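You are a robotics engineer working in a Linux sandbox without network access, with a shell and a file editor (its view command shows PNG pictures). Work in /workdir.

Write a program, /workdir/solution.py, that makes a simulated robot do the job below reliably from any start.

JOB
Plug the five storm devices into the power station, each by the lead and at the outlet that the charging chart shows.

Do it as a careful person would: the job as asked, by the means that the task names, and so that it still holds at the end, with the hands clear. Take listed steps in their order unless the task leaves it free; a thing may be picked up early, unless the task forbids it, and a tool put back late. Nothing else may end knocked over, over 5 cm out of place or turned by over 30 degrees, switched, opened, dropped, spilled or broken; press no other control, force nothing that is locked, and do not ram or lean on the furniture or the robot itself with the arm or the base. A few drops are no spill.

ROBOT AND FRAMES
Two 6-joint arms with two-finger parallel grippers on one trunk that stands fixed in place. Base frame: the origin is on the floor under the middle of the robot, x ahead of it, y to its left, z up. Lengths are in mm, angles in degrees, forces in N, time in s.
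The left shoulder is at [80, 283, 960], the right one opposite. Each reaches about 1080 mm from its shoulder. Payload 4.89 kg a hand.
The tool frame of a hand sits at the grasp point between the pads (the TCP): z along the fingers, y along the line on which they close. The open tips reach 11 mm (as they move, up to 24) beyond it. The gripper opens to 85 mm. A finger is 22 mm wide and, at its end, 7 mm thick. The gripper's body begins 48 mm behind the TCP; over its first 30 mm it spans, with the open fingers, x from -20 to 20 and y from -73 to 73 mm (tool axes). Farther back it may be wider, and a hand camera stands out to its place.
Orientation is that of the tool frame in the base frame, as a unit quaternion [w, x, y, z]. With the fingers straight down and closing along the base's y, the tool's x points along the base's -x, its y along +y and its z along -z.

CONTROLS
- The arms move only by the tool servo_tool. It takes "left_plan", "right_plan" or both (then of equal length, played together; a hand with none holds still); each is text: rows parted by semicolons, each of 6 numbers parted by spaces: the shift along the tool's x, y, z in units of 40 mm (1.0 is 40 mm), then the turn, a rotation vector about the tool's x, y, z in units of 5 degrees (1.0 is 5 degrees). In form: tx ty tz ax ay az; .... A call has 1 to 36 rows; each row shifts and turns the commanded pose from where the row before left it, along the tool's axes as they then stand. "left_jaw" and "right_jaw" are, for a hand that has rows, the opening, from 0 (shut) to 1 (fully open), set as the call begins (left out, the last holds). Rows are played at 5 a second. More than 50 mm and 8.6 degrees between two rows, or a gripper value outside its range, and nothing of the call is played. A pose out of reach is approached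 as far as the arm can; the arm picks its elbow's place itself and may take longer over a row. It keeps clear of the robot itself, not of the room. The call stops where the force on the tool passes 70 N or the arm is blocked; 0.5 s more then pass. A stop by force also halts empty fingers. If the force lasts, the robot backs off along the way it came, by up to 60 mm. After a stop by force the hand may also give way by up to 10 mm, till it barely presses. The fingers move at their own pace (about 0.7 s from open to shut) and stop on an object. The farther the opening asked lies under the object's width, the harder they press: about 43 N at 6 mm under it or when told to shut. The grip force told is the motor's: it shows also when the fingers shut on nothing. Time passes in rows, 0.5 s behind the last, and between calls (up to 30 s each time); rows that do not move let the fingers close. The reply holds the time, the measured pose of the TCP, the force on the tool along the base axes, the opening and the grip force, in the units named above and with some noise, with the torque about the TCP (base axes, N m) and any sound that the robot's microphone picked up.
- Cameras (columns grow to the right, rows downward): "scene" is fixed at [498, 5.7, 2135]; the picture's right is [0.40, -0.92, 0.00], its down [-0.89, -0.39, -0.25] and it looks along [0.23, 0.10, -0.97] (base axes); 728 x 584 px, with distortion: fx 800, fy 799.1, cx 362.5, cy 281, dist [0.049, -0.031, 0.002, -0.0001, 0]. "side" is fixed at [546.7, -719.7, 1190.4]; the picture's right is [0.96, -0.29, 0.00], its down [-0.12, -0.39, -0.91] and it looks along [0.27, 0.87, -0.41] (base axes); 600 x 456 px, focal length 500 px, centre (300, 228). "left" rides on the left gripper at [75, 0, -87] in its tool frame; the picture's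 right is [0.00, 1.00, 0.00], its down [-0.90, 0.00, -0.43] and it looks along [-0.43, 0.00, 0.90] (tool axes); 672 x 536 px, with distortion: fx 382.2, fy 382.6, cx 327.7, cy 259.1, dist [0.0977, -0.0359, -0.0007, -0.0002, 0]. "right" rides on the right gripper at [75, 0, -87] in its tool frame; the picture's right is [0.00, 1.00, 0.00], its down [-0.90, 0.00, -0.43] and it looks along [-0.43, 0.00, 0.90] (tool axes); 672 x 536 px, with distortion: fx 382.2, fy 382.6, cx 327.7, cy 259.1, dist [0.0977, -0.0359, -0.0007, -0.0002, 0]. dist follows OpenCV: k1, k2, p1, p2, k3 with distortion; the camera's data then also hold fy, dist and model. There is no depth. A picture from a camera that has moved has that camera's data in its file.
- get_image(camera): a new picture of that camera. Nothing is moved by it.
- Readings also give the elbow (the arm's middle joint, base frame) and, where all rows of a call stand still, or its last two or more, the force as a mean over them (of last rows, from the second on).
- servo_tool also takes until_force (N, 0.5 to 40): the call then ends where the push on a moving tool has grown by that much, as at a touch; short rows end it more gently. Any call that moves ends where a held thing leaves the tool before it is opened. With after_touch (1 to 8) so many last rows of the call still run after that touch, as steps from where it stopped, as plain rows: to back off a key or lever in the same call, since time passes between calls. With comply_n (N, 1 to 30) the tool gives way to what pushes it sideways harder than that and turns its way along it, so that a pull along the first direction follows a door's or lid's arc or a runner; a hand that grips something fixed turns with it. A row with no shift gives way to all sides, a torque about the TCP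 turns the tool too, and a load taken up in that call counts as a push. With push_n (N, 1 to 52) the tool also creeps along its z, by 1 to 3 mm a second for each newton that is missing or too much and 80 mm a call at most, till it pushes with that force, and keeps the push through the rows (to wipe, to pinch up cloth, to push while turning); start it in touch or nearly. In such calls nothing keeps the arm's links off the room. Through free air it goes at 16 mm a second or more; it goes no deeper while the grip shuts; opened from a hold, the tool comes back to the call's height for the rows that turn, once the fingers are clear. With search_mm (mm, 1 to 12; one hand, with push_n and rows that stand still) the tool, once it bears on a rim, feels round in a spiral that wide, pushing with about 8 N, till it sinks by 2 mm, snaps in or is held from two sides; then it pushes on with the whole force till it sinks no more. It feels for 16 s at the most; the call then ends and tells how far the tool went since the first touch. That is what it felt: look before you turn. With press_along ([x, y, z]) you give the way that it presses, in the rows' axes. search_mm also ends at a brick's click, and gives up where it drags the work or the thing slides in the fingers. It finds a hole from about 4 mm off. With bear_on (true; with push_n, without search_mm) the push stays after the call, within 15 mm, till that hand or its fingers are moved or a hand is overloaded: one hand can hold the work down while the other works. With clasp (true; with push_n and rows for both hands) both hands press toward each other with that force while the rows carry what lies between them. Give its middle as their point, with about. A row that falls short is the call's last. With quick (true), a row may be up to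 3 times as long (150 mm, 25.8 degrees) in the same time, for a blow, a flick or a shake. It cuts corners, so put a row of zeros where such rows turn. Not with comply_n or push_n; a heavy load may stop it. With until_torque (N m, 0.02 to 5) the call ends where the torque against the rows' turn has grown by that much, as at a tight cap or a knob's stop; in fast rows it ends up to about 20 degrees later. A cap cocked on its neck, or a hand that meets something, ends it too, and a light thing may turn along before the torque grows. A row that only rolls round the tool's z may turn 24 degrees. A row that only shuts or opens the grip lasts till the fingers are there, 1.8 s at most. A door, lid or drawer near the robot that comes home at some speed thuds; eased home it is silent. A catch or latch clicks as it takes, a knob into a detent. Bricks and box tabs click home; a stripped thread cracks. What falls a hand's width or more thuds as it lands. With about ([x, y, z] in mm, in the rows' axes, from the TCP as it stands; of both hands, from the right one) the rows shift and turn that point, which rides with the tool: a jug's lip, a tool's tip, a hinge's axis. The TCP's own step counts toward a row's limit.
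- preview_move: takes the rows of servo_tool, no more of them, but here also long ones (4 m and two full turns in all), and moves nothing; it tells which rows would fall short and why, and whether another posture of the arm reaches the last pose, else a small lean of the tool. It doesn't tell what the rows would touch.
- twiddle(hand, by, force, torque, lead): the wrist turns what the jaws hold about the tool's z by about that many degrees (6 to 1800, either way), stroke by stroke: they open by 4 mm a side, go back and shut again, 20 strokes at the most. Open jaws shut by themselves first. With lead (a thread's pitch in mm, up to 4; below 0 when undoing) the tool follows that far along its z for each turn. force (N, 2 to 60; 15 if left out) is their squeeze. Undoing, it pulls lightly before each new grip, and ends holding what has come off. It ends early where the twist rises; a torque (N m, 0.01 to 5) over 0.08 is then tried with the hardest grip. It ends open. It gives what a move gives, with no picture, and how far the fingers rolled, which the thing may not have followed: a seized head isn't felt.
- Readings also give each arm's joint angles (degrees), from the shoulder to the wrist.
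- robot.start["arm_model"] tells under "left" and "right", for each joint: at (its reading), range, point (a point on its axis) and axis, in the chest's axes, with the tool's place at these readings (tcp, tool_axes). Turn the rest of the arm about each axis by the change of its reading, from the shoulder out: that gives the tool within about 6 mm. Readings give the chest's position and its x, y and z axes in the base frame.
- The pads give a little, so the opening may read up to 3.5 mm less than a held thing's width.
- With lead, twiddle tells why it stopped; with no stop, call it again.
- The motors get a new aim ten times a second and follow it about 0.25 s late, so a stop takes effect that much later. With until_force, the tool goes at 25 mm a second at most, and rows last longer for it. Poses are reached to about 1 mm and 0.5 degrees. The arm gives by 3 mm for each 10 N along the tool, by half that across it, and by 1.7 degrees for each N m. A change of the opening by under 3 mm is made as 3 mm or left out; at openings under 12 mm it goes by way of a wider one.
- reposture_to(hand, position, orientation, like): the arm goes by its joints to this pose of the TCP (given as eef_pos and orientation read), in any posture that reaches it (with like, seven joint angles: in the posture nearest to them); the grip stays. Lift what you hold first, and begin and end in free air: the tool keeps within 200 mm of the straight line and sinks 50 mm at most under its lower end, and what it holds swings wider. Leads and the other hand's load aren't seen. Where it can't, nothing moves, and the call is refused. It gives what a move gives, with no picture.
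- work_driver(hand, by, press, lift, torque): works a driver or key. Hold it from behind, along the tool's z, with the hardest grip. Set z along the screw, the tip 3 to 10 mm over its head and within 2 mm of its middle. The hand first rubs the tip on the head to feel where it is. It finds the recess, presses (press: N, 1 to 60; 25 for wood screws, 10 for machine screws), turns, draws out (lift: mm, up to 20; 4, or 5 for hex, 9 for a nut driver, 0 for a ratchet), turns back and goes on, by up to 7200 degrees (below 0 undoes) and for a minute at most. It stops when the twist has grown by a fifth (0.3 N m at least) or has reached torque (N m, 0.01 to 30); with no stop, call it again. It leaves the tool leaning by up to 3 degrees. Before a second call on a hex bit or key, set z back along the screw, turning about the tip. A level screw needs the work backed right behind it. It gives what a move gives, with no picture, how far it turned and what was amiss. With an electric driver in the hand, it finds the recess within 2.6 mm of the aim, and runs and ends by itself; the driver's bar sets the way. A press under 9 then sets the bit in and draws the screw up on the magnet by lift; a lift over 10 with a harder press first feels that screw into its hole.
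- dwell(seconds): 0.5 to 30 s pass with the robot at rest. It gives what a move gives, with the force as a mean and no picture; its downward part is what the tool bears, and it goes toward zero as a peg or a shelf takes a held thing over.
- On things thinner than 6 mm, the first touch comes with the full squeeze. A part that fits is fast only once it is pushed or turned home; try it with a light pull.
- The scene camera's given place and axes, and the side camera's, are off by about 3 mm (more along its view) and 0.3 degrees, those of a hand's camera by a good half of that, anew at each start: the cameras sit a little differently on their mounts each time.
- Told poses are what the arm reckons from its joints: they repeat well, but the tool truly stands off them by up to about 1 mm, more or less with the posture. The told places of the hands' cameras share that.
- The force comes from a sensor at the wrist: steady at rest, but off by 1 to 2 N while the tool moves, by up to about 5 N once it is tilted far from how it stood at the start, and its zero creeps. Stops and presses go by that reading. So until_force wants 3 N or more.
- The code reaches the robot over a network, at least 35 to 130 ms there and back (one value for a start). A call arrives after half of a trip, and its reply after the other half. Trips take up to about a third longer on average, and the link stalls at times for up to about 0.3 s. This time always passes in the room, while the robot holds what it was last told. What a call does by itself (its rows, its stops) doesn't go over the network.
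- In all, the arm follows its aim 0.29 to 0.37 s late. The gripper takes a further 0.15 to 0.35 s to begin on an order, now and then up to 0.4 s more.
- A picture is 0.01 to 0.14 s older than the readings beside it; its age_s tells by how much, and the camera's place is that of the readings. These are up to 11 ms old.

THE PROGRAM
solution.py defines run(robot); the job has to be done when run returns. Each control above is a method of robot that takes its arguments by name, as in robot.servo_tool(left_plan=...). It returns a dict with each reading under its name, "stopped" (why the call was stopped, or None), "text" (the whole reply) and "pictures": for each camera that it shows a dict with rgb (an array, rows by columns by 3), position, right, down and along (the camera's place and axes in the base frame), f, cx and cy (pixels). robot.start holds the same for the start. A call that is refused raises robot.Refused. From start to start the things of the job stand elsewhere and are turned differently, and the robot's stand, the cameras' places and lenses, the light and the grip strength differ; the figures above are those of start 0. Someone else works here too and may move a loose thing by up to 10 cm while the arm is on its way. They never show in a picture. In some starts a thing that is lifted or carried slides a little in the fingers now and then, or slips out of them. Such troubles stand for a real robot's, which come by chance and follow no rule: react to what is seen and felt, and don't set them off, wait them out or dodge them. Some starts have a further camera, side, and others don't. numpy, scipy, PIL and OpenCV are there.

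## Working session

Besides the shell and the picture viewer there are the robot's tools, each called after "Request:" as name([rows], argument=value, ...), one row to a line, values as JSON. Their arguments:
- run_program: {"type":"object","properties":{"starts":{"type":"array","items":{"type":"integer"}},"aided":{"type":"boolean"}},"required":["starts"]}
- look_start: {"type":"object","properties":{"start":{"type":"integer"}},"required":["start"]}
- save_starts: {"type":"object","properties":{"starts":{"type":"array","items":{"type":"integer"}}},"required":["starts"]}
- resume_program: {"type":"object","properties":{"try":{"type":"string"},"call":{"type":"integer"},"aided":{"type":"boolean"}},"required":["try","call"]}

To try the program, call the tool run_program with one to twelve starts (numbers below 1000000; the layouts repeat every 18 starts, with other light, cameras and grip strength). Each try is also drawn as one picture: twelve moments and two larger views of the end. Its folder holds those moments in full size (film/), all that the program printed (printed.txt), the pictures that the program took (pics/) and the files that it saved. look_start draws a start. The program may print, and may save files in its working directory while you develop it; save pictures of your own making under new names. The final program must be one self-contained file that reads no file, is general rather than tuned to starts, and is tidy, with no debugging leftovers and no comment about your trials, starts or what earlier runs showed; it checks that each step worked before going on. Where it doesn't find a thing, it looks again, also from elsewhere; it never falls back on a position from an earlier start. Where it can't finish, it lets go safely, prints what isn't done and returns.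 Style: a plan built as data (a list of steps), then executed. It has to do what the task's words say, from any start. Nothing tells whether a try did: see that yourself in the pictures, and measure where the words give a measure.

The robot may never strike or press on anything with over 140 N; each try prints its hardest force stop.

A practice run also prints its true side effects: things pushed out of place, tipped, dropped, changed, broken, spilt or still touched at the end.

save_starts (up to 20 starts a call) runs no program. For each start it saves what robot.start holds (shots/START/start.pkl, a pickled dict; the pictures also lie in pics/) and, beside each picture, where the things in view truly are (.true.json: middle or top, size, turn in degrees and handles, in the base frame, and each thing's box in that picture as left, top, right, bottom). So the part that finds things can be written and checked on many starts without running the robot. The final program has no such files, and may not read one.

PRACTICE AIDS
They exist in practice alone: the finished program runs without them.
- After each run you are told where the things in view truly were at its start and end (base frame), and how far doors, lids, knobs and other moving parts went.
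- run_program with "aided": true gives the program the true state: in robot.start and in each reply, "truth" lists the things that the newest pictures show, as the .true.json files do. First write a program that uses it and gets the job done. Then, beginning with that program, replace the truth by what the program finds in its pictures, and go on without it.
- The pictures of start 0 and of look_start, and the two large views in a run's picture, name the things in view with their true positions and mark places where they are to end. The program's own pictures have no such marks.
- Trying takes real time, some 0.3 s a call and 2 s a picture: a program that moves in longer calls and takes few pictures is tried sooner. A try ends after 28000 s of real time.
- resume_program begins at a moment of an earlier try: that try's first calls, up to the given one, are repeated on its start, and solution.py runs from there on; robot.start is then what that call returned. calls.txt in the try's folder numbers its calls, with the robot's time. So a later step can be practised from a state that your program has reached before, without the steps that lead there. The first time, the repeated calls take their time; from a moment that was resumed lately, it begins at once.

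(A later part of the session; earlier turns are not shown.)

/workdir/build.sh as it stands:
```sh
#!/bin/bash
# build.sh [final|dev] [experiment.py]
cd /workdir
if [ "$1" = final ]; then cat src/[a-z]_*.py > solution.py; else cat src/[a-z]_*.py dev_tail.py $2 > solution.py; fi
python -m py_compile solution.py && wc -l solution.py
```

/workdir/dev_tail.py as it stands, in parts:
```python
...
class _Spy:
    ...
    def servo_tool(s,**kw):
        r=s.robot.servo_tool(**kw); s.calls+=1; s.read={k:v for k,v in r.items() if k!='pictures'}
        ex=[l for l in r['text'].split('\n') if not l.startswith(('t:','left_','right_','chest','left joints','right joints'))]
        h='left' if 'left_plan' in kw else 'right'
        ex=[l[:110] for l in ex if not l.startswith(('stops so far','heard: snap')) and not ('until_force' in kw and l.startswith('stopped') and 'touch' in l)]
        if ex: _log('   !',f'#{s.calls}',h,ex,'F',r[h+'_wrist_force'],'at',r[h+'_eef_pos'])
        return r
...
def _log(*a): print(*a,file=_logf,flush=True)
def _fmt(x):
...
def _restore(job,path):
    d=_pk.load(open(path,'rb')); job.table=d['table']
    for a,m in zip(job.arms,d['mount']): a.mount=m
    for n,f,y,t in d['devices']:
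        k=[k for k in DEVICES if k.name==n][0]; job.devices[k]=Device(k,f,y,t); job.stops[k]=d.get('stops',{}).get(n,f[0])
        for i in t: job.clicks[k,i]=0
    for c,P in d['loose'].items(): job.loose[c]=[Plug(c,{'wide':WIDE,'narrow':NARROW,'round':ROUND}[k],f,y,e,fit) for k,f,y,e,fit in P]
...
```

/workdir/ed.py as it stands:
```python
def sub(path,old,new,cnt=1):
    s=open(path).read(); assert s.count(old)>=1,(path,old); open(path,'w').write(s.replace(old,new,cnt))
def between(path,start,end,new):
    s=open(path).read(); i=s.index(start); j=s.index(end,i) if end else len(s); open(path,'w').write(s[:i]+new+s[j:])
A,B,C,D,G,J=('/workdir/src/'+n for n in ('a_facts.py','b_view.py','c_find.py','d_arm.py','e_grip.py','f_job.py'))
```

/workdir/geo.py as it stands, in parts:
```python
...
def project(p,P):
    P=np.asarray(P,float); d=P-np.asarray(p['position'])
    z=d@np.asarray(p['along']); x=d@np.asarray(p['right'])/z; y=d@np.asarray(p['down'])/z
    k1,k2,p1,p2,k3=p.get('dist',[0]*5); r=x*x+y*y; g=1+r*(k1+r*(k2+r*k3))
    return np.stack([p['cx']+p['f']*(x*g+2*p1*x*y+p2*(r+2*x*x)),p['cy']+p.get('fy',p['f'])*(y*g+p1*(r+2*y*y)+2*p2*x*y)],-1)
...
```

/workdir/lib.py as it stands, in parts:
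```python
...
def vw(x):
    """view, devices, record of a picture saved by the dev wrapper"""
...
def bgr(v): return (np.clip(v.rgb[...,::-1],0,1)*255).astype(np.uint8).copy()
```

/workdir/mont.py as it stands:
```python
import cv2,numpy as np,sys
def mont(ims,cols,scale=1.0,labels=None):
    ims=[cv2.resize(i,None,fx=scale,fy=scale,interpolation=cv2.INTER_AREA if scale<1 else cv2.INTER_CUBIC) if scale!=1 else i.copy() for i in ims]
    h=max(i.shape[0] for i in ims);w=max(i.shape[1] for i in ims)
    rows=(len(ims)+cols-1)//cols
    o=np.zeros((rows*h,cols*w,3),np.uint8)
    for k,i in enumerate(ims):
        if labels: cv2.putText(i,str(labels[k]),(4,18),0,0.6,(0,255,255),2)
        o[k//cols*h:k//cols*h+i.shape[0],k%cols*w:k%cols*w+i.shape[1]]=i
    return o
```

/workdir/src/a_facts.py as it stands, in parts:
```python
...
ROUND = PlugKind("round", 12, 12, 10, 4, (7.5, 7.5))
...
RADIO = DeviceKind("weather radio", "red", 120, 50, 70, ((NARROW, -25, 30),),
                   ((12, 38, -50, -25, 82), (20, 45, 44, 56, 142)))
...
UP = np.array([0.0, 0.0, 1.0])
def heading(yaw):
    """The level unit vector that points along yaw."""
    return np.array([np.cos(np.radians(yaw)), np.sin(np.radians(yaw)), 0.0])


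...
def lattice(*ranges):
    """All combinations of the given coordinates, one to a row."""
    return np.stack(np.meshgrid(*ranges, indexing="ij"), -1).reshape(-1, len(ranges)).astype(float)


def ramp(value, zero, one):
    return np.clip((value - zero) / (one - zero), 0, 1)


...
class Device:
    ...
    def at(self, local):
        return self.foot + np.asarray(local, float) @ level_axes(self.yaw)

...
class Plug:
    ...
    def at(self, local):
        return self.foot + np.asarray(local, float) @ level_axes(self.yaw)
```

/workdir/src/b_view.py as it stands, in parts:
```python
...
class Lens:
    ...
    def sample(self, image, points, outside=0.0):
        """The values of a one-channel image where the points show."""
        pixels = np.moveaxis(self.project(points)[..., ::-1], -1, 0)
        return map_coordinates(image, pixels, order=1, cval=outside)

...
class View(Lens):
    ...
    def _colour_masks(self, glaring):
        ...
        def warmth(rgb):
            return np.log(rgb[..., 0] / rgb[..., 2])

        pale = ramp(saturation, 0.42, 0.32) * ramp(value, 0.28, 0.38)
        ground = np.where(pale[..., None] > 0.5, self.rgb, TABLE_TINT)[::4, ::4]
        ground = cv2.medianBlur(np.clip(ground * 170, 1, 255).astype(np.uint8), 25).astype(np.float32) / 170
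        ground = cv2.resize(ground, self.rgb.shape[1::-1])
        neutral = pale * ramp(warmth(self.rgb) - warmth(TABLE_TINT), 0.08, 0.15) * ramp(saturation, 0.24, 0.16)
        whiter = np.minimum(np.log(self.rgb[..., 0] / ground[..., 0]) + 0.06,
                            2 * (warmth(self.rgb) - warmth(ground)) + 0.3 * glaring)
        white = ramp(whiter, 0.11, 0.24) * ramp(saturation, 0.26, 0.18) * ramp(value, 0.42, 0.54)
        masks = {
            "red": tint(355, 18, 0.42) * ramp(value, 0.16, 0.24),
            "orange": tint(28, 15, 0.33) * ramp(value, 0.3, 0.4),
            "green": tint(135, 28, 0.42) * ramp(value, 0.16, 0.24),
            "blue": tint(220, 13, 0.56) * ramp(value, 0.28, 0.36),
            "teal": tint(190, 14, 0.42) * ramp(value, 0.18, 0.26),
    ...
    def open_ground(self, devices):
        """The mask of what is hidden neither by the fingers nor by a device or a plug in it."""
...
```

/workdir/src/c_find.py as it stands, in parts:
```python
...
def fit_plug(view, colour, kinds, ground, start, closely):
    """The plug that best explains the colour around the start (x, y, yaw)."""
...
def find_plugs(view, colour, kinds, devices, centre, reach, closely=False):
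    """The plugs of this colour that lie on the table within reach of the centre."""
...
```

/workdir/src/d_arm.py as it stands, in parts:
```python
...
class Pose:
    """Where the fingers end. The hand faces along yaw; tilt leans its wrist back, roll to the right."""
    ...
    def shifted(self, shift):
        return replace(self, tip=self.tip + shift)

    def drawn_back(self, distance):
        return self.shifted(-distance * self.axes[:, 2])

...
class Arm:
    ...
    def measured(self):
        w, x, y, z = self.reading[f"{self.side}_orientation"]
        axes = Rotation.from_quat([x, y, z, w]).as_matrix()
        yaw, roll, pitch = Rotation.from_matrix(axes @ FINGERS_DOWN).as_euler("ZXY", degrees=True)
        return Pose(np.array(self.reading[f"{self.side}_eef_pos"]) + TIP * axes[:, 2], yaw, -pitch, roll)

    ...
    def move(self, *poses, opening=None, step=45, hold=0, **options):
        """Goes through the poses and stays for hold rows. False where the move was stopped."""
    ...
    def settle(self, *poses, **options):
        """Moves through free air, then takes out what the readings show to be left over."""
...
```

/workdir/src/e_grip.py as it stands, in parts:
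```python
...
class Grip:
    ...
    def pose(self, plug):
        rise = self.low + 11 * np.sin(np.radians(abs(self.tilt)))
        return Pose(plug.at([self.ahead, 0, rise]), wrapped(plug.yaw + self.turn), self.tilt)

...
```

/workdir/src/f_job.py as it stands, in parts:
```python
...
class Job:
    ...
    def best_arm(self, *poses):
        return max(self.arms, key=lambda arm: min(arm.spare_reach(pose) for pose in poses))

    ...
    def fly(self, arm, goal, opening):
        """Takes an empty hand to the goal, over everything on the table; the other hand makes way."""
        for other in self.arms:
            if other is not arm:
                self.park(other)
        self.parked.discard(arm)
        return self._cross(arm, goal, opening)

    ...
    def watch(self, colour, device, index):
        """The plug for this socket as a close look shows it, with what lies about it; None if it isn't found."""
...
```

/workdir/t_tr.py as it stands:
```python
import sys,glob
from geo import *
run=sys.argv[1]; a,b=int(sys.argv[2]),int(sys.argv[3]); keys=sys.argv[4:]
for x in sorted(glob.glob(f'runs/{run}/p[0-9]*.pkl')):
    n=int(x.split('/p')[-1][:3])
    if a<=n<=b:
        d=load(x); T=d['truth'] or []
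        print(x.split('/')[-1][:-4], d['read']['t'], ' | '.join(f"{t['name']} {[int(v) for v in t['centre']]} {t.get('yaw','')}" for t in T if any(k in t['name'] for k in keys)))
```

```bash
cd /workdir && python lg.py 031_start43 "red weather" "green walk" | cut -c1-200 | head -80; python lg.py 031_start43 | cut -c1-200 | sed -n '289,372p' | grep -v "^ touch" | head -70
```

```text
== red weather radio 0 #329 t 571.4
 watch -> <red narrow EDGE [782.6 306.3] 94 f0.85> c0/0/0/0 [#334 p53]
 grasp left grip(0,4,4.3,0) -> 9.9 [#341 p53]
 ! #344 left ['the left forearm leant on something, up to 75 N', 'hardest press of base, trunk or arm so far: 75 N', 'stopped in row 6 (left hand): the arm was blocked (forearm on something outside); 
 ! #345 left ['hardest press of base, trunk or arm so far: 75 N'] F [0.4, 0.7, 1.0] at [789.1, 303.9, 793.5]
 ! #346 left ['hardest press of base, trunk or arm so far: 75 N'] F [0.9, 0.1, 0.8] at [748.9, 298.4, 812.7]
 shift -> True [#346 p53]
 ! #347 left ['hardest press of base, trunk or arm so far: 75 N'] F [0.8, 0.5, 0.6] at [748.9, 298.1, 860.8]
 ! #348 left ['hardest press of base, trunk or arm so far: 75 N'] F [-0.8, 0.6, 0.8] at [795.9, 344.7, 877.3]
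 watch -> <red narrow EDGE [809.4 316.2] 98 f0.83> c0/0/0/0 [#349 p54]
 ! #350 left ['hardest press of base, trunk or arm so far: 75 N'] F [-0.3, 0.3, 0.8] at [810.2, 311.2, 815.1]
 ! #351 left ['hardest press of base, trunk or arm so far: 75 N'] F [-0.7, 0.2, 0.9] at [810.2, 311.2, 815.2]
 ! #352 left ['hardest press of base, trunk or arm so far: 75 N'] F [-0.6, 0.5, 0.5] at [809.8, 313.4, 787.6]
 ! #353 left ['hardest press of base, trunk or arm so far: 75 N'] F [-0.5, 0.0, 0.3] at [810.1, 314.0, 769.9]
 ! #354 left ['hardest press of base, trunk or arm so far: 75 N'] F [-0.3, 0.1, 0.4] at [810.2, 314.1, 769.9]
 ! #355 left ['hardest press of base, trunk or arm so far: 75 N'] F [-0.2, 0.1, 0.5] at [810.2, 314.1, 769.9]
 ! #356 left ['hardest press of base, trunk or arm so far: 75 N'] F [-0.7, 0.4, -0.5] at [809.9, 314.2, 784.1]
 grasp left grip(0,4,4.3,0) -> 9.9 [#356 p54]
 ! #357 left ['hardest press of base, trunk or arm so far: 75 N'] F [-0.4, 0.3, -0.3] at [780.2, 304.5, 784.0]
 ! #358 left ['hardest press of base, trunk or arm so far: 75 N'] F [0.4, 0.7, 1.3] at [758.1, 301.3, 794.9]
 ! #359 left ['hardest press of base, trunk or arm so far: 75 N', 'stopped in row 6 (left hand): the force on the tool changed by as much as was asked; the commanded pose now li'] F [0.4, 1.0, 2.3] at
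 ! #360 left ['hardest press of base, trunk or arm so far: 75 N'] F [0.4, 0.4, 1.2] at [758.2, 301.5, 782.5]
 ! #361 left ['hardest press of base, trunk or arm so far: 75 N'] F [1.0, 0.5, 0.8] at [719.2, 293.7, 801.0]
 shift -> True [#361 p54]
 ! #362 left ['hardest press of base, trunk or arm so far: 75 N'] F [0.2, 0.6, 0.8] at [719.0, 293.1, 861.0]
 ! #363 left ['hardest press of base, trunk or arm so far: 75 N'] F [-1.0, -0.3, 0.6] at [780.5, 345.4, 877.7]
 watch -> <red narrow EDGE [796.3 322.9] 99 f0.83> c0/0/0/0 [#364 p55]
 ! #365 left ['hardest press of base, trunk or arm so far: 75 N'] F [-1.3, 0.0, 0.5] at [797.6, 318.6, 814.8]
 ! #366 left ['hardest press of base, trunk or arm so far: 75 N'] F [-1.2, -0.2, 0.6] at [797.6, 318.6, 814.9]
 ! #367 left ['hardest press of base, trunk or arm so far: 75 N'] F [-1.1, 0.6, 0.2] at [797.9, 320.8, 787.5]
 ! #368 left ['hardest press of base, trunk or arm so far: 75 N'] F [-0.8, 0.5, 0.5] at [796.8, 319.9, 787.5]
 ! #369 left ['hardest press of base, trunk or arm so far: 75 N'] F [-0.8, 0.1, 0.6] at [796.8, 320.7, 769.4]
 ! #370 left ['hardest press of base, trunk or arm so far: 75 N'] F [-0.7, 0.6, 0.9] at [796.8, 320.8, 769.4]
 ! #371 left ['hardest press of base, trunk or arm so far: 75 N'] F [-0.8, 0.8, 1.1] at [796.8, 320.8, 769.4]
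 ! #372 left ['hardest press of base, trunk or arm so far: 75 N'] F [-1.1, 0.6, 0.1] at [796.7, 320.9, 784.0]
 grasp left grip(0,4,4.3,0) -> 9.9 [#372 p55]
 ! #373 left ['hardest press of base, trunk or arm so far: 75 N'] F [-0.3, -0.2, -0.1] at [766.8, 311.0, 784.3]
 ! #374 left ['hardest press of base, trunk or arm so far: 75 N'] F [0.2, 0.5, 0.6] at [745.3, 307.7, 794.3]
 ! #375 left ['hardest press of base, trunk or arm so far: 75 N', 'stopped in row 6 (left hand): the force on the tool changed by as much as was asked; the commanded pose now li'] F [0.0, 1.0, 4.3] at
 ! #376 left ['hardest press of base, trunk or arm so far: 75 N'] F [1.1, 1.0, 4.9] at [745.9, 307.7, 781.4]
 ! #377 left ['hardest press of base, trunk or arm so far: 75 N'] F [0.6, 0.0, 1.0] at [705.4, 297.9, 798.5]
 shift -> True [#377 p55]
 ! #378 left ['hardest press of base, trunk or arm so far: 75 N'] F [0.6, 0.4, 0.8] at [705.6, 298.0, 860.7]
 ! #379 left ['hardest press of base, trunk or arm so far: 75 N'] F [-1.0, 0.5, 0.8] at [765.6, 351.1, 877.0]
 watch -> <red narrow EDGE [775.7 322.2] 109 f0.83> c0/0/0/0 [#380 p56]
 ! #381 left ['hardest press of base, trunk or arm so far: 75 N'] F [-1.0, 0.1, 0.8] at [777.2, 317.7, 814.8]
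 ! #382 left ['hardest press of base, trunk or arm so far: 75 N'] F [-0.8, 0.1, 0.6] at [777.1, 317.7, 814.9]
 ! #383 left ['hardest press of base, trunk or arm so far: 75 N'] F [-0.2, 0.5, 0.2] at [776.3, 319.5, 787.4]
 ! #384 left ['hardest press of base, trunk or arm so far: 75 N'] F [-0.4, 0.1, 0.6] at [775.9, 320.5, 769.5]
 ! #385 left ['hardest press of base, trunk or arm so far: 75 N'] F [-0.4, 0.0, 0.8] at [775.9, 320.4, 769.6]
 ! #386 left ['hardest press of base, trunk or arm so far: 75 N'] F [-0.3, 0.1, 0.6] at [775.9, 320.4, 769.6]
 ! #387 left ['hardest press of base, trunk or arm so far: 75 N'] F [-1.1, 0.4, -0.3] at [776.1, 320.2, 783.6]
 grasp left grip(0,4,4.3,0) -> 9.9 [#387 p56]
 ! #388 left ['hardest press of base, trunk or arm so far: 75 N'] F [-0.6, -0.4, 0.4] at [810.8, 321.0, 783.8]
 ! #389 left ['hardest press of base, trunk or arm so far: 75 N'] F [0.7, 0.5, 0.4] at [789.8, 317.1, 794.4]
 ! #390 left ['the left forearm leant on something, up to 82 N', 'hardest press of base, trunk or arm so far: 81 N', 'stopped in row 6 (left hand): the arm was blocked (forearm on something outside); 
 ! #391 left ['hardest press of base, trunk or arm so far: 81 N'] F [0.2, 0.9, 0.7] at [783.3, 317.6, 794.3]
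 ! #392 left ['hardest press of base, trunk or arm so far: 81 N'] F [1.0, 0.1, 0.2] at [744.0, 307.3, 812.8]
 shift -> True [#392 p56]
 ! #393 left ['hardest press of base, trunk or arm so far: 81 N'] F [0.4, 0.2, 0.1] at [743.6, 307.2, 860.7]
 ! #394 left ['hardest press of base, trunk or arm so far: 81 N'] F [-0.5, -0.4, 0.2] at [796.1, 361.3, 877.7]
 watch -> <red narrow EDGE [806.1 340.5] 94 f0.84> c0/0/0/0 [#395 p57]
 ! #396 left ['hardest press of base, trunk or arm so far: 81 N'] F [-0.9, 0.2, 0.3] at [806.7, 336.2, 815.0]
 ! #397 left ['hardest press of base, trunk or arm so far: 81 N'] F [-0.8, 0.3, 0.1] at [806.7, 336.1, 815.1]
 ! #398 left ['hardest press of base, trunk or arm so far: 81 N'] F [-0.6, -0.3, 0.5] at [806.7, 337.8, 787.6]
 ! #399 left ['hardest press of base, trunk or arm so far: 81 N'] F [-0.6, 0.3, 0.0] at [806.2, 338.7, 770.3]
 ! #400 left ['hardest press of base, trunk or arm so far: 81 N'] F [-0.7, 0.5, 0.3] at [806.2, 338.7, 770.3]
 ! #401 left ['hardest press of base, trunk or arm so far: 81 N'] F [-0.5, 0.3, 0.1] at [806.2, 338.7, 770.3]
 ! #402 left ['hardest press of base, trunk or arm so far: 81 N'] F [-0.6, 0.5, -0.3] at [805.8, 338.5, 784.1]
 grasp left grip(0,4,4.3,0) -> 9.9 [#402 p57]
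 ! #403 left ['hardest press of base, trunk or arm so far: 81 N'] F [-0.5, -0.1, -0.6] at [776.1, 323.5, 785.1]
 ! #404 left ['hardest press of base, trunk or arm so far: 81 N'] F [0.7, 0.1, 0.4] at [754.8, 322.2, 795.2]
 ! #405 left ['hardest press of base, trunk or arm so far: 81 N'] F [0.3, 0.8, 1.1] at [755.0, 322.6, 777.5]
 ! #406 left ['hardest press of base, trunk or arm so far: 81 N'] F [0.5, 0.9, 2.5] at [755.0, 322.6, 777.6]
 ! #407 left ['hardest press of base, trunk or arm so far: 81 N'] F [0.6, 0.8, 0.9] at [715.2, 316.5, 796.1]
 shift -> True [#407 p57]
 ! #408 left ['hardest press of base, trunk or arm so far: 81 N'] F [0.9, 1.1, 0.1] at [715.1, 316.3, 861.7]
 ! #409 left ['hardest press of base, trunk or arm so far: 81 N'] F [-0.1, 0.1, 0.2] at [776.9, 363.8, 878.1]
 watch -> <red narrow EDGE [783.2 333.1] 103 f0.83> c0/0/0/0 [#410 p58]
 ! #411 left ['hardest press of base, trunk or arm so far: 81 N'] F [-1.1, 0.3, 0.3] at [785.0, 328.1, 814.9]
== red weather radio 0 #568 t 973.7
 ! #569 right ['hardest press of base, trunk or arm so far: 81 N'] F [-0.7, -0.2, 0.3] at [513.6, -430.4, 1002.9]
 ! #570 left ['hardest press of base, trunk or arm so far: 81 N'] F [-0.1, 0.3, 1.1] at [836.7, 171.0, 868.4]
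 ! #572 left ['hardest press of base, trunk or arm so far: 81 N'] F [-0.2, 0.3, 0.3] at [792.7, 373.7, 877.4]
 watch -> <red narrow EDGE [794.5 341.6] 97 f0.82> c0/0/27/0 [#573 p79]
 ! #574 left ['hardest press of base, trunk or arm so far: 81 N'] F [-0.5, 0.4, 0.0] at [795.9, 336.9, 814.8]
 ! #575 left ['hardest press of base, trunk or arm so far: 81 N'] F [-0.5, 0.3, 0.2] at [795.9, 336.9, 814.9]
 ! #576 left ['hardest press of base, trunk or arm so far: 81 N'] F [0.1, 0.5, 0.0] at [795.0, 338.6, 787.5]
 ! #577 left ['hardest press of base, trunk or arm so far: 81 N'] F [-0.5, 0.6, 0.2] at [795.2, 339.7, 769.5]
 ! #578 left ['hardest press of base, trunk or arm so far: 81 N'] F [-0.3, 0.7, 0.1] at [795.2, 339.6, 769.6]
 ! #579 left ['hardest press of base, trunk or arm so far: 81 N'] F [-0.3, 0.5, -0.2] at [795.2, 339.6, 769.6]
 ! #580 left ['hardest press of base, trunk or arm so far: 81 N'] F [-0.6, 0.7, -0.5] at [795.2, 339.5, 783.6]
 grasp left grip(0,4,4.3,0) -> 9.9 [#580 p79]
 ! #581 left ['hardest press of base, trunk or arm so far: 81 N'] F [-0.3, 0.3, -0.2] at [764.9, 329.9, 783.5]
 ! #582 left ['hardest press of base, trunk or arm so far: 81 N'] F [1.0, 0.7, 0.8] at [743.7, 327.2, 794.0]
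 ! #583 left ['hardest press of base, trunk or arm so far: 81 N'] F [1.3, 1.0, 0.8] at [743.8, 327.4, 776.6]
 ! #584 left ['hardest press of base, trunk or arm so far: 81 N'] F [1.2, 1.1, 1.0] at [743.8, 327.4, 776.7]
 ! #585 left ['hardest press of base, trunk or arm so far: 81 N'] F [1.0, 0.4, 0.9] at [704.3, 319.0, 795.7]
 shift -> True [#585 p79]
 ! #586 left ['hardest press of base, trunk or arm so far: 81 N'] F [1.1, 0.6, 0.5] at [703.8, 319.7, 861.1]
 ! #587 left ['hardest press of base, trunk or arm so far: 81 N'] F [-0.5, 0.5, 0.5] at [764.7, 370.1, 878.0]
 watch -> <red narrow EDGE [762.6 337.7] 106 f0.85> c0/0/0/0 [#588 p80]
 ! #589 left ['hardest press of base, trunk or arm so far: 81 N'] F [-0.6, 0.2, 0.1] at [764.6, 333.0, 814.6]
 ! #590 left ['hardest press of base, trunk or arm so far: 81 N'] F [-0.8, 0.3, 0.1] at [764.5, 333.0, 814.8]
 ! #591 left ['hardest press of base, trunk or arm so far: 81 N'] F [-0.3, 0.8, 0.3] at [763.4, 334.5, 787.7]
 ! #592 left ['hardest press of base, trunk or arm so far: 81 N'] F [-0.8, 0.5, -0.3] at [763.6, 335.5, 769.8]
 ! #593 left ['hardest press of base, trunk or arm so far: 81 N'] F [-0.6, 0.6, -0.2] at [763.6, 335.5, 769.9]
 ! #594 left ['hardest press of base, trunk or arm so far: 81 N'] F [-0.5, 0.3, 0.2] at [763.6, 335.5, 769.9]
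 ! #595 left ['hardest press of base, trunk or arm so far: 81 N'] F [-0.4, 0.4, -0.3] at [763.5, 335.6, 784.2]
 grasp left grip(0,4,4.3,0) -> 9.9 [#595 p80]
 ! #596 left ['hardest press of base, trunk or arm so far: 81 N'] F [-0.1, 0.7, -0.3] at [733.0, 320.8, 784.3]
 ! #597 left ['hardest press of base, trunk or arm so far: 81 N'] F [1.1, 0.6, 0.3] at [711.2, 317.4, 794.7]
 ! #598 left ['hardest press of base, trunk or arm so far: 81 N'] F [0.4, 1.0, 0.6] at [712.3, 316.5, 777.2]
 ! #599 left ['hardest press of base, trunk or arm so far: 81 N'] F [0.4, 1.0, 0.6] at [712.3, 316.5, 777.2]
 ! #600 left ['hardest press of base, trunk or arm so far: 81 N'] F [0.9, 0.9, 0.6] at [672.4, 306.9, 796.2]
 shift -> True [#600 p80]
 ! #601 left ['hardest press of base, trunk or arm so far: 81 N'] F [1.2, 0.2, 0.8] at [672.3, 306.9, 861.4]
 ! #602 left ['hardest press of base, trunk or arm so far: 81 N'] F [-0.5, 0.4, 0.4] at [732.5, 360.8, 878.3]
 watch -> <red narrow EDGE [733.6 332.7] 111 f0.83> c0/0/0/0 [#603 p81]
 ! #604 left ['hardest press of base, trunk or arm so far: 81 N'] F [-0.5, 0.4, 0.7] at [735.3, 327.9, 815.7]
 ! #605 left ['hardest press of base, trunk or arm so far: 81 N'] F [-0.4, 0.3, 0.5] at [735.2, 327.9, 815.9]
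 ! #606 left ['hardest press of base, trunk or arm so far: 81 N'] F [-0.3, 0.1, -0.1] at [734.3, 329.7, 789.0]
 ! #607 left ['hardest press of base, trunk or arm so far: 81 N'] F [-0.6, 0.1, -0.1] at [735.3, 329.8, 787.5]
 ! #608 left ['hardest press of base, trunk or arm so far: 81 N'] F [-1.0, 0.6, 0.1] at [735.1, 329.8, 787.5]
 ! #609 left ['hardest press of base, trunk or arm so far: 81 N'] F [-0.4, 0.8, 0.4] at [734.5, 330.7, 769.8]
 ! #610 left ['hardest press of base, trunk or arm so far: 81 N'] F [-0.4, 0.8, 0.3] at [734.6, 330.8, 769.7]
 ! #611 left ['hardest press of base, trunk or arm so far: 81 N'] F [-0.5, 0.8, 0.4] at [734.6, 330.8, 769.7]
 ! #612 left ['hardest press of base, trunk or arm so far: 81 N'] F [-0.3, 0.4, -0.4] at [734.4, 330.8, 784.2]
 grasp left grip(0,4,4.3,0) -> 9.9 [#612 p81]
 ! #613 left ['hardest press of base, trunk or arm so far: 81 N'] F [-0.4, 0.4, -0.5] at [769.4, 330.1, 784.2]
 ! #614 left ['hardest press of base, trunk or arm so far: 81 N'] F [1.2, 0.5, 0.2] at [747.5, 326.6, 795.2]
 ! #615 left ['hardest press of base, trunk or arm so far: 81 N'] F [0.8, 0.6, 0.9] at [747.8, 326.8, 776.9]
 ! #616 left ['hardest press of base, trunk or arm so far: 81 N'] F [0.6, 0.5, 1.1] at [747.8, 326.8, 776.9]
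 ! #617 left ['hardest press of base, trunk or arm so far: 81 N'] F [0.6, 0.4, 0.1] at [708.3, 316.8, 796.1]
 shift -> True [#617 p81]
 ! #618 left ['hardest press of base, trunk or arm so far: 81 N'] F [0.8, 1.2, 0.5] at [708.2, 316.8, 861.8]
 ! #619 left ['hardest press of base, trunk or arm so far: 81 N'] F [-0.1, 0.0, 0.5] at [768.4, 371.1, 878.5]
 watch -> <red narrow [781.3 340.3] 89 f0.87> c0/0/0/0 [#620 p82]
 ! #621 left ['hardest press of base, trunk or arm so far: 81 N'] F [-0.2, 0.5, 0.0] at [781.2, 318.5, 812.0]
 ! #622 left ['hardest press of base, trunk or arm so far: 81 N'] F [-0.3, 0.2, 0.0] at [781.2, 318.5, 812.1]
 ! #623 left ['hardest press of base, trunk or arm so far: 81 N'] F [0.0, -0.1, -0.1] at [781.0, 325.4, 785.6]
 ! #624 left ['hardest press of base, trunk or arm so far: 81 N'] F [-0.6, 0.4, -0.6] at [780.7, 330.0, 768.4]
 ! #625 left ['hardest press of base, trunk or arm so far: 81 N'] F [-0.4, 0.3, -0.5] at [780.7, 330.0, 768.4]
 ! #626 left ['hardest press of base, trunk or arm so far: 81 N'] F [-0.4, 0.2, -0.7] at [780.7, 329.9, 768.4]
 ! #627 left ['hardest press of base, trunk or arm so far: 81 N'] F [-0.4, 0.3, -0.8] at [780.7, 330.3, 782.4]
 grasp left grip(-4,15,1.0,0.0) -> 13.9 [#627 p82]
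 ! #628 left ['hardest press of base, trunk or arm so far: 81 N'] F [0.3, 0.8, 0.2] at [821.8, 169.7, 794.3]
 ! #629 left ['hardest press of base, trunk or arm so far: 81 N'] F [0.6, 0.8, 0.1] at [822.1, 170.8, 793.2]
 bring -> [#630 p83]
 ! #631 left ['hardest press of base, trunk or arm so far: 81 N'] F [-0.2, 1.2, 0.3] at [834.8, 171.0, 793.2]
```

```bash
cd /workdir && grep -l "leant" runs/0[23]*/log.txt; sed -i "s/('stops so far','heard: snap')/('stops so far','heard: snap','hardest press')/" dev_tail.py; grep -A1 "find_leads" runs/031_start44/log.txt | head -3 | cut -c1-700; grep -A6 "== white power" runs/031_start44/log.txt | head -7| cut -c1-200; ls runs/031_start43 | tr '\n' ' ' | cut -c1-200;  ls runs/031_start43/*.pkl | wc -l; python t_tr.py 031_start43 30 83 "red narrow" | cut -c1-120 | grep red; cat lib.py | head -40
```

```text
runs/031_start43/log.txt
  find_leads  -> True [#101 p25]
     <red narrow [694.  352.3] 98 fit 0.82> <red wide [ 772.9 -120.3] -79 fit 0.81> <blue wide [814.3 131.8] 85 fit 0.85> <blue narrow [ 791.1 -406.8] -90 fit 0.81> <green narrow [ 753.1 -306.7] -82 fit 0.85> <green wide [689.9 288.9] 95 fit 0.85> <white round [625.6 363.2] 99 fit 0.87> <white round [ 728.4 -227.3] -79 fit 0.67> <orange round [659.9  67.8] 95 fit 0.86> <orange round [ 712.2 -368.4] -82 fit 0.85>
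--
== white power station 3 #312 t 553.8
  sight  -> <power station [868.1 -19.5] 0.2> [#314 p45]
  watch  -> <white round [626.9 365.5] 100 fit 0.85> c0/0/0/0 [#319 p47]
     shut 12.1 [-1.6 -0.9 -0.3]
  grasp left <white round [626.9 365.5] 100 fit 0.85> grip(-4,15,1.0,0.0) -> <hold left open 12.1 F [-0.5 -0.9 -1.2]> [#328 p47]
  bring  ->  [#332 p48]
  push  -> True [#343 p48]
calls.txt log.txt p001_check_cameras.pkl p002_check_cameras.pkl p003_feel_table.pkl p004_find_devices.pkl p005_find_devices.pkl p006_find_devices.pkl p007_find_devices.pkl p008_find_devices.pkl p009_l
73
p030_is_plugged 248.0 red narrow plug [791, 322, 745] -2.0
p031_sight 250.0 red narrow plug [791, 322, 745] -2.0
p032_watch 258.6 red narrow plug [791, 322, 745] -2.0
p033_bring 285.7 red narrow plug [783, 303, 747] -179.0
p034_is_plugged 307.5 red narrow plug [783, 303, 747] -29.0
p035_sight 315.6 red narrow plug [783, 303, 747] -29.0
p036_watch 320.4 red narrow plug [783, 303, 747] -29.0
p037_bring 347.7 red narrow plug [783, 303, 747] 9.0
p038_is_plugged 373.6 red narrow plug [783, 304, 747] 2.0
p039_sight 375.6 red narrow plug [783, 304, 747] 2.0
p040_watch 380.5 red narrow plug [783, 304, 747] 2.0
p041_bring 403.9 red narrow plug [783, 304, 747] 2.0
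p042_is_plugged 429.6 red narrow plug [783, 304, 747] 2.0
p043_sight 431.6 red narrow plug [783, 304, 747] 2.0
p044_watch 436.4 red narrow plug [783, 304, 747] 2.0
p045_watch 469.6 red narrow plug [783, 304, 747] 3.0
p046_bring 494.3 red narrow plug [783, 304, 747] 5.0
p047_is_plugged 517.6 red narrow plug [783, 304, 747] 5.0
p048_sight 519.8 red narrow plug [783, 304, 747] 5.0
p049_watch 525.3 red narrow plug [783, 304, 747] 5.0
p050_bring 550.5 red narrow plug [783, 304, 747] 5.0
p051_is_plugged 571.4 red narrow plug [783, 304, 747] 5.0
p052_sight 578.7 red narrow plug [783, 304, 747] 5.0
p053_watch 583.5 red narrow plug [783, 304, 747] 5.0
import glob,pickle,os,time
for _f in sorted(glob.glob('/workdir/src/[a-z]_*.py')): exec(compile(open(_f).read(),_f,'exec'))
from base import pose_of
from mont import mont
np.set_printoptions(suppress=True,linewidth=200,precision=1)
def load(f): return pickle.load(open(f,'rb'))
def hand_of(d): return min(('left','right'),key=lambda h:np.linalg.norm(np.array(d['read'][h+'_eef_pos'])-d['pic']['position']))
_cal={}
def calib(run,h):
    if (run,h) not in _cal:
        E=[]
        for x in sorted(glob.glob(run+'/p[0-9]*.pkl')):
            d=load(x)
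            if hand_of(d)==h and d['read'][h+'_opening']>84 and d['pic']['rgb'].shape[1]==672:
                e=mount_error(d['pic'],*pose_of(d['read'],h))
                if e is not None: E.append(e)
                if len(E)>=3: break
        _cal[run,h]=np.median(E,0)
    return _cal[run,h]
if os.path.exists('/workdir/cal.pkl'): _cal=load('/workdir/cal.pkl')
def savecal(): pickle.dump(_cal,open('/workdir/cal.pkl','wb'))
def view_of(x,cal=True):
    d=load(x); h=hand_of(d); e=calib(os.path.dirname(x),h)
    return View(d['pic'],pose_of(d['read'],h)[1]@e*cal,740.,d['read'][h+'_opening']>80),d
KINDS={'red':(WIDE,NARROW),'blue':(WIDE,NARROW),'green':(WIDE,NARROW),'white':(ROUND,),'orange':(ROUND,)}
def true_dev(t):
    k=[k for k in DEVICES if k.name==t['name']]
    if k: return Device(k[0],np.array([*t['centre'][:2],740.])-heading(t['yaw']+90)*k[0].depth/2,t['yaw']+90)
def vw(x):
    """view, devices, record of a picture saved by the dev wrapper"""
    if '/' not in x[5:] or not x.endswith('.pkl'): x=glob.glob(x+'*.pkl')[0]
    d=load(x); h=hand_of(d)
    v=View(d['pic'],pose_of(d['read'],h)[1]@d['mount'][h],d['table'],d['read'][h+'_opening']>80)
    D={}
    for n,f,y,t in d['devices']:
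        k=[k for k in DEVICES if k.name==n][0]; D[k]=Device(k,f,y,t)
    return v,D,d
def bgr(v): return (np.clip(v.rgb[...,::-1],0,1)*255).astype(np.uint8).copy()
```

```bash
cd /workdir && python - <<'E'
from lib import *
v,D,d=vw('runs/031_start44/p046')
print([(t['name'],t['centre'],t.get('yaw')) for t in d['truth'] if 'white' in t['name']])
print(v.origin)
for p in find_plugs(v,'white',[ROUND,ROUND],D.values(),np.array([728,-227]),120,True): print(p)
a=bgr(v)[::-1,::-1]; m=cv2.cvtColor((v.masks['white']*255).astype(np.uint8),cv2.COLOR_GRAY2BGR)[::-1,::-1]
raw=d['pic']['rgb'][::-1,::-1,::-1]
cv2.imwrite('v/a.png',np.hstack([raw,m]))
E
```

```text
[('white lead', [674.0, 69.0, 742.0], None), ('white round plug', [729.0, -228.0, 746.0], -170.0), ('white round plug', [626.0, 367.0, 746.0], 10.0)]
[ 729.  -206.6  976.8]
```

View /workdir/v/a.png

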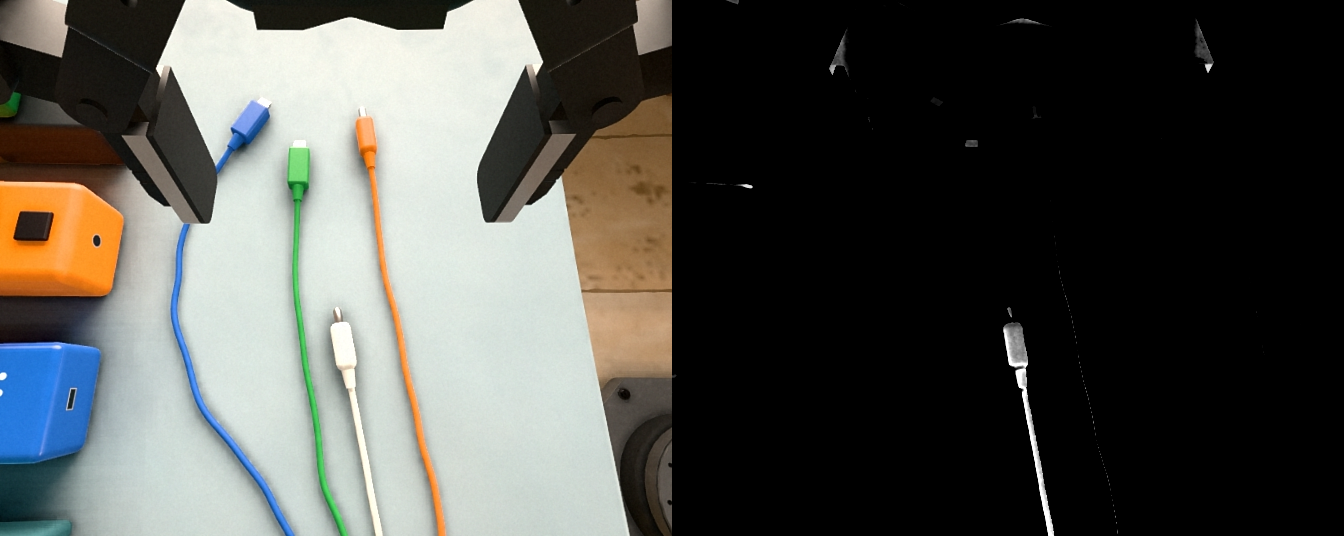

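```bash
cd /workdir && cat t_pl.py; cat t_pl2.py; for r in runs/*; do n=$(ls $r/p*.pkl 2>/dev/null | wc -l); [ $n -gt 0 ] && echo -n "${r#runs/}:$n "; done; echo; du -sh runs; df -h /workdir | tail -1; python - <<'E'
from lib import *
v,D,d=vw('runs/031_start44/p046')
raw=d['pic']['rgb']
for p in ([729,-228,752],[729,-220,752],[745,-228,740],[712,-228,740],[700,-300,740],[680,-400,740],[700,-100,740]):
    c,r=np.round(v.project(np.array(p,float))).astype(int); print(p,raw[r,c],v.rgb[r,c]*255,v.masks['white'][r,c])
E
```

```text
from lib import *
import sys
from multiprocessing import Pool
def one(x):
    v,D,d=vw(x); out=[]
    devs=list(D.values())
    if len(devs)<6: return out
    ground=v.open_ground(devs)
    for c in LEAD_COLOURS:
        T=[t for t in d['truth'] if t['name'].startswith(c) and 'plug' in t['name']]
        centre=(760,v.origin[1]); reach=220 if 'find_leads' in x else 130
        F=find_plugs(v,c,KINDS[c],devs,centre,reach,'watch' in x)
        used=set()
        for t in T:
            if t['centre'][2]>752: continue
            p=Plug(c,ROUND,np.array([*t['centre'][:2],741.]),t['yaw']+90)
            m=[(np.linalg.norm(f.foot[:2]-p.foot[:2]),i) for i,f in enumerate(F)]
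            vis=v.sample(ground,p.at(lattice((-30,0,25),(-12,12),[5]))).min()>0.9 and np.abs(p.foot[:2]-centre).max()<reach-30
            if m and min(m)[0]<14:
                f=F[min(m)[1]]; used.add(min(m)[1])
                if vis: out.append(('hit',x,c,f.fit,abs(wrapped(2*(f.yaw-p.yaw)))/2,abs((f.foot-p.foot)@heading(p.yaw+90))))
            elif vis: out.append(('miss',x,c,p.foot[:2]))
        out+=[('false',x,c,f.foot[:2],round(f.fit,2)) for i,f in enumerate(F) if i not in used]
    return out
X=sorted(sum((glob.glob(f'runs/{a}*/p*_watch.pkl')+glob.glob(f'runs/{a}*/p*_find_leads.pkl') for a in sys.argv[1:]),[]))
with Pool(2) as P: R=sum(P.map(one,X),[])
pickle.dump(R,open('t_pl.pkl','wb'))
print(len(X),'pictures')
for c in LEAD_COLOURS:
    H=np.array([r[3:] for r in R if r[0]=='hit' and r[2]==c])
    print(c,'hit',len(H),'miss',sum(r[0]=='miss' and r[2]==c for r in R),'false',sum(r[0]=='false' and r[2]==c for r in R),'fit p5 %.2f'%np.percentile(H[:,0],5),'yaw p95 %.1f side p95 %.1f'%tuple(np.percentile(H[:,1:],95,axis=0)))
from lib import *
import sys
R=[r for r in load('t_pl.pkl') if r[0]!='hit' or r[4]>6]
ims=[];lab=[];seen=set()
for r in R:
    if r[0]=='hit':
        d=load(r[1]); c=[t['centre'] for t in d['truth'] if t['name'].startswith(r[2]) and 'plug' in t['name'] and t['centre'][2]<752]; c=min(c,key=lambda q:abs(q[1]-d['pic']['position'][1]))[:2]
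    else: c=r[3]
    key=(r[0],r[1].split('/')[1],r[2],'watch' in r[1],round(c[1]/40))
    if key in seen: continue
    seen.add(key); print(r[0],r[1][5:-4],r[2:],)
    v,D,d=vw(r[1]); a,b=np.meshgrid(np.arange(45,-45,-.5),np.arange(45,-45,-.5),indexing='ij'); P=np.stack([a+c[0],b+c[1],0*a+746],-1)
    ims.append(np.hstack([v.unfold(bgr(v),P),cv2.cvtColor((v.unfold(v.masks[r[2]],P)*255).astype(np.uint8),cv2.COLOR_GRAY2BGR)])); lab.append(r[0]+r[1][9:21])
cv2.imwrite('v/a.png',mont(ims[:16],4,0.9,lab[:16]))
003_start0:12 004_start0:13 005_start0:8 006_start0:1 007_start0:2 008_start0:3 009_start0:1 010_start0:5 012_start13:14 012_start14:9 012_start2:10 012_start3:17 013_start1:6 013_start10:8 013_start11:7 013_start7:6 014_start1:56 014_start10:56 014_start11:56 014_start7:57 015_start7:6 016_start7:16 017_start7:1 018_start7:10 019_start7:6 020_start11:18 020_start14:18 020_start15:18 020_start17:18 020_start30:18 020_start32:18 020_start5:18 020_start9:18 021_start19:77 021_start34:65 022_start20:92 022_start21:71 022_start23:74 022_start27:120 022_start29:143 022_start33:98 023_start29:4 024_start29:16 025_start20:89 025_start23:99 025_start24:84 025_start27:90 025_start29:103 025_start33:83 026_start29:82 026_start36:80 026_start37:78 026_start39:82 026_start40:82 026_start43:122 027_start43:16 028_start41:83 028_start42:89 028_start44:154 028_start45:90 028_start46:102 028_start47:83 028_start48:90 028_start49:81 028_start50:80 028_start51:84 028_start52:88 028_start53:88 029_start44:21 030_start44:14 031_start43:53 031_start44:69 031_start46:65 031_start56:64 031_start57:66 031_start58:70 031_start59:63 031_start60:66 031_start63:62 031_start66:63 031_start69:65 031_start71:62 
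4.5G	runs
/dev/vda        252G  6.2G   75G   8% /
[729, -228, 752] [255 255 249] [159.1 180.5 203. ] 0.54786116
[729, -220, 752] [254 254 247] [159.  180.2 202.4] 0.5669272
[745, -228, 740] [192 202 195] [120.5 143.6 160.1] 0.0
[712, -228, 740] [221 229 220] [138.6 162.9 181.3] 0.0
[700, -300, 740] [221 227 220] [138.7 161.3 180.8] 0.0
[680, -400, 740] [240 244 236] [150.1 172.7 192.9] 0.0
[700, -100, 740] [243 245 233] [151.6 173.4 190.9] 0.0
```

```bash
cd /workdir && sed -e "s/for c in LEAD_COLOURS:/for c in ('white',):/" t_pl.py > t_plw.py && time python t_plw.py 028 031 026 && python - <<'E'
from ed import *
sub(B,"whiter = np.minimum(np.log(self.rgb[..., 0] / ground[..., 0]) + 0.06,","whiter = np.minimum(np.log(self.rgb[..., 0] / ground[..., 0]) * (1 + glaring) + 0.06,")
E
python t_plw.py 028 031 026; python t_pl2.py | cut -c1-150
```

```text
728 pictures
white hit 243 miss 1 false 6 fit p5 0.53 yaw p95 4.0 side p95 2.1
728 pictures
white hit 243 miss 1 false 6 fit p5 0.53 yaw p95 4.0 side p95 2.1
false 026_start29/p021_find_leads ('white', array([993.3, 579.2]), np.float64(0.35))
false 028_start42/p026_find_leads ('white', array([ 708.6, -574.2]), np.float64(0.26))
false 028_start44/p072_find_leads ('white', array([783.2,  12.1]), np.float64(0.48))
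hit 028_start44/p073_find_leads ('white', np.float64(0.4493864191679081), np.float64(89.64020198348885), np.float64(0.07694288770210708))
false 028_start53/p061_find_leads ('white', array([773.9, -29. ]), np.float64(0.71))
miss 031_start44/p046_watch ('white', array([ 729., -228.]))
hit 031_start44/p073_find_leads ('white', np.float64(0.5697753858062433), np.float64(17.119910870921387), np.float64(0.18526844142201446))
hit 031_start44/p075_watch ('white', np.float64(0.759480887230519), np.float64(16.180905472948325), np.float64(0.49160338190899516))
false 031_start58/p058_find_leads ('white', array([812.5, -82.2]), np.float64(0.37))
real	0m37.254s
user	1m2.813s
sys	0m10.590s
```

```bash
cd /workdir && grep -n "whiter" src/b_view.py; python - <<'E'
from lib import *
v,D,d=vw('runs/031_start44/p046')
for p in ([729,-228,752],[729,-220,752],[729,-236,752],[732,-228,752],[726,-228,752]):
    c,r=np.round(v.project(np.array(p,float))).astype(int); print(p,v.rgb[r,c]*255,v.masks['white'][r,c], v.masks['table'][r,c])
g=v.open_ground(D.values())
p=fit_plug(v,'white',[ROUND],g,np.array([729,-228,-80.]),True); print(p)
flanks = [p.at(lattice(np.arange(-16, 17, 2), side * np.arange(12, 28, 2), [0])) for side in (1, -1)]
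print([v.sample(v.masks['table'],f).mean() for f in flanks])
print(find_plugs(v,'white',[ROUND,ROUND],D.values(),np.array([728,-227]),120,True))
a=bgr(v)[::-1,::-1]; m=cv2.cvtColor((v.masks['table']*255).astype(np.uint8),cv2.COLOR_GRAY2BGR)[::-1,::-1]
cv2.imwrite('v/a.png',np.hstack([a,m]))
E
```

```text
77:        whiter = np.minimum(np.log(self.rgb[..., 0] / ground[..., 0]) * (1 + glaring) + 0.06,
79:        white = ramp(whiter, 0.11, 0.24) * ramp(saturation, 0.26, 0.18) * ramp(value, 0.42, 0.54)
[729, -228, 752] [159.1 180.5 203. ] 0.54786116 0.45213884
[729, -220, 752] [159.  180.2 202.4] 0.5669272 0.4330728
[729, -236, 752] [159.1 180.  202.6] 0.5656174 0.43438262
[732, -228, 752] [159.  180.2 202. ] 0.5857153 0.4142847
[726, -228, 752] [159.2 180.3 203.1] 0.5495144 0.4504856
Plug(colour='white', kind=PlugKind(name='round', width=12, height=12, pin=10, rounding=4, rim=(7.5, 7.5)), foot=array([ 729.4, -226.6,  740.7]), yaw=np.float64(-79.37906760503576), on_edge=False, fit=np.float64(0.22910762574122862), seen_closely=True)
[np.float32(0.6675027), np.float32(1.0)]
[]
```

```bash
cd /workdir && python - <<'E'
from ed import *
sub(B,"white = ramp(whiter, 0.11, 0.24) * ramp(saturation, 0.26, 0.18) *","white = ramp(whiter, 0.11, 0.24) * ramp(saturation - 0.08 * glaring, 0.26, 0.18) *")
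E
python t_plw.py 028 031 026; python t_pl2.py | cut -c1-150; python - <<'E'
from lib import *
v,D,d=vw('runs/031_start44/p046')
print(find_plugs(v,'white',[ROUND,ROUND],D.values(),np.array([728,-227]),120,True))
E
```

```text
728 pictures
white hit 244 miss 0 false 6 fit p5 0.56 yaw p95 4.0 side p95 2.0
false 026_start29/p021_find_leads ('white', array([993.3, 579.2]), np.float64(0.35))
false 028_start42/p026_find_leads ('white', array([ 708.6, -574.2]), np.float64(0.26))
false 028_start44/p072_find_leads ('white', array([783.2,  12.1]), np.float64(0.48))
hit 028_start44/p073_find_leads ('white', np.float64(0.7056481239712041), np.float64(89.80308011158755), np.float64(0.27458164052036416))
false 028_start53/p061_find_leads ('white', array([773.9, -29. ]), np.float64(0.71))
hit 031_start44/p073_find_leads ('white', np.float64(0.7071597703395699), np.float64(17.15076347719304), np.float64(0.1583837306138929))
hit 031_start44/p075_watch ('white', np.float64(0.759480887230519), np.float64(16.180905472948325), np.float64(0.49160338190899516))
false 031_start58/p058_find_leads ('white', array([812.5, -82.2]), np.float64(0.37))
[Plug(colour='white', kind=PlugKind(name='round', width=12, height=12, pin=10, rounding=4, rim=(7.5, 7.5)), foot=array([ 729.3, -227.2,  740.7]), yaw=np.float64(-79.48031585372962), on_edge=False, fit=np.float64(0.7068751655350571), seen_closely=True)]
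```

View /workdir/v/a.png

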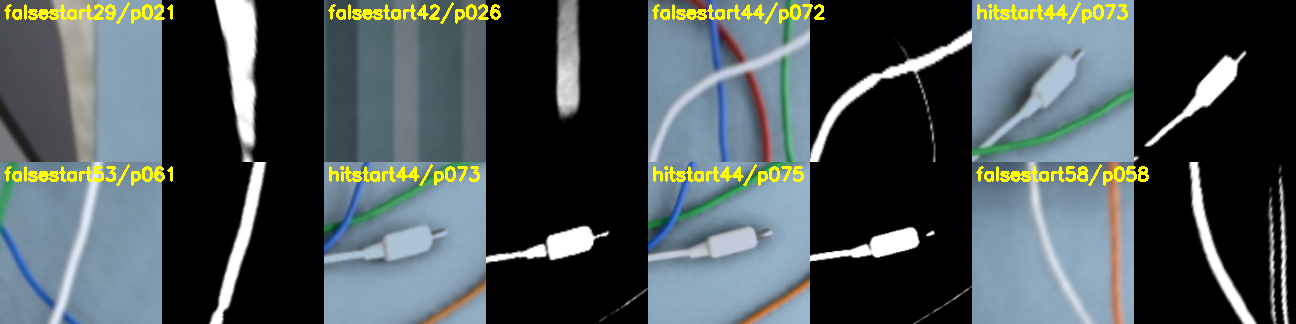

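```bash
cd /workdir && cat > ex/e4.py <<'E'
def _tr(robot):
    return [(t['centre'],t.get('yaw')) for t in robot.truth if t['name']=='red narrow plug']
def sweep(job,plug,side):
    way=heading(plug.yaw+90*side); yaw=(plug.yaw+180)%180-90
    start=Pose(plug.foot-(plug.width/2+16)*way+(plug.kind.width-3)*UP,yaw)
    arm=job.best_arm(start); job.fly(arm,start.drawn_back(45),0); arm.settle(start,step=12)
    arm.move(start.shifted(16*way),step=2); arm.move(arm.pose.drawn_back(45),step=15)
def drag(job,plug,side):
    way=heading(plug.yaw+90*side)
    start=Pose(plug.foot+7*way+(plug.kind.width)*UP,plug.yaw)
    arm=job.best_arm(start); job.fly(arm,start.drawn_back(45),0); arm.settle(start.shifted(5*UP),step=12)
    arm.move(start.shifted(-4*UP),step=2,until_force=3)
    arm.move(arm.pose.shifted(16*way),step=2,push_n=3); _log('   end',arm.measured().tip,arm.force); arm.move(arm.pose.drawn_back(45),step=15)
def experiment(robot):
    job=Job(robot); _restore(job,'/workdir/runs/031_start43/s0329.pkl')
    dev=job.devices[RADIO]
    for f,side in ((sweep,1),(sweep,-1),(drag,1),(drag,-1),(None,0)):
        c=job.watch('red',dev,0); print(_fmt(c),_tr(robot))
        if not c.plug.on_edge or f is None: break
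        print(f.__name__,side); f(job,c.plug,side)
E
./build.sh dev ex/e4.py
```

```text
1442 solution.py
```

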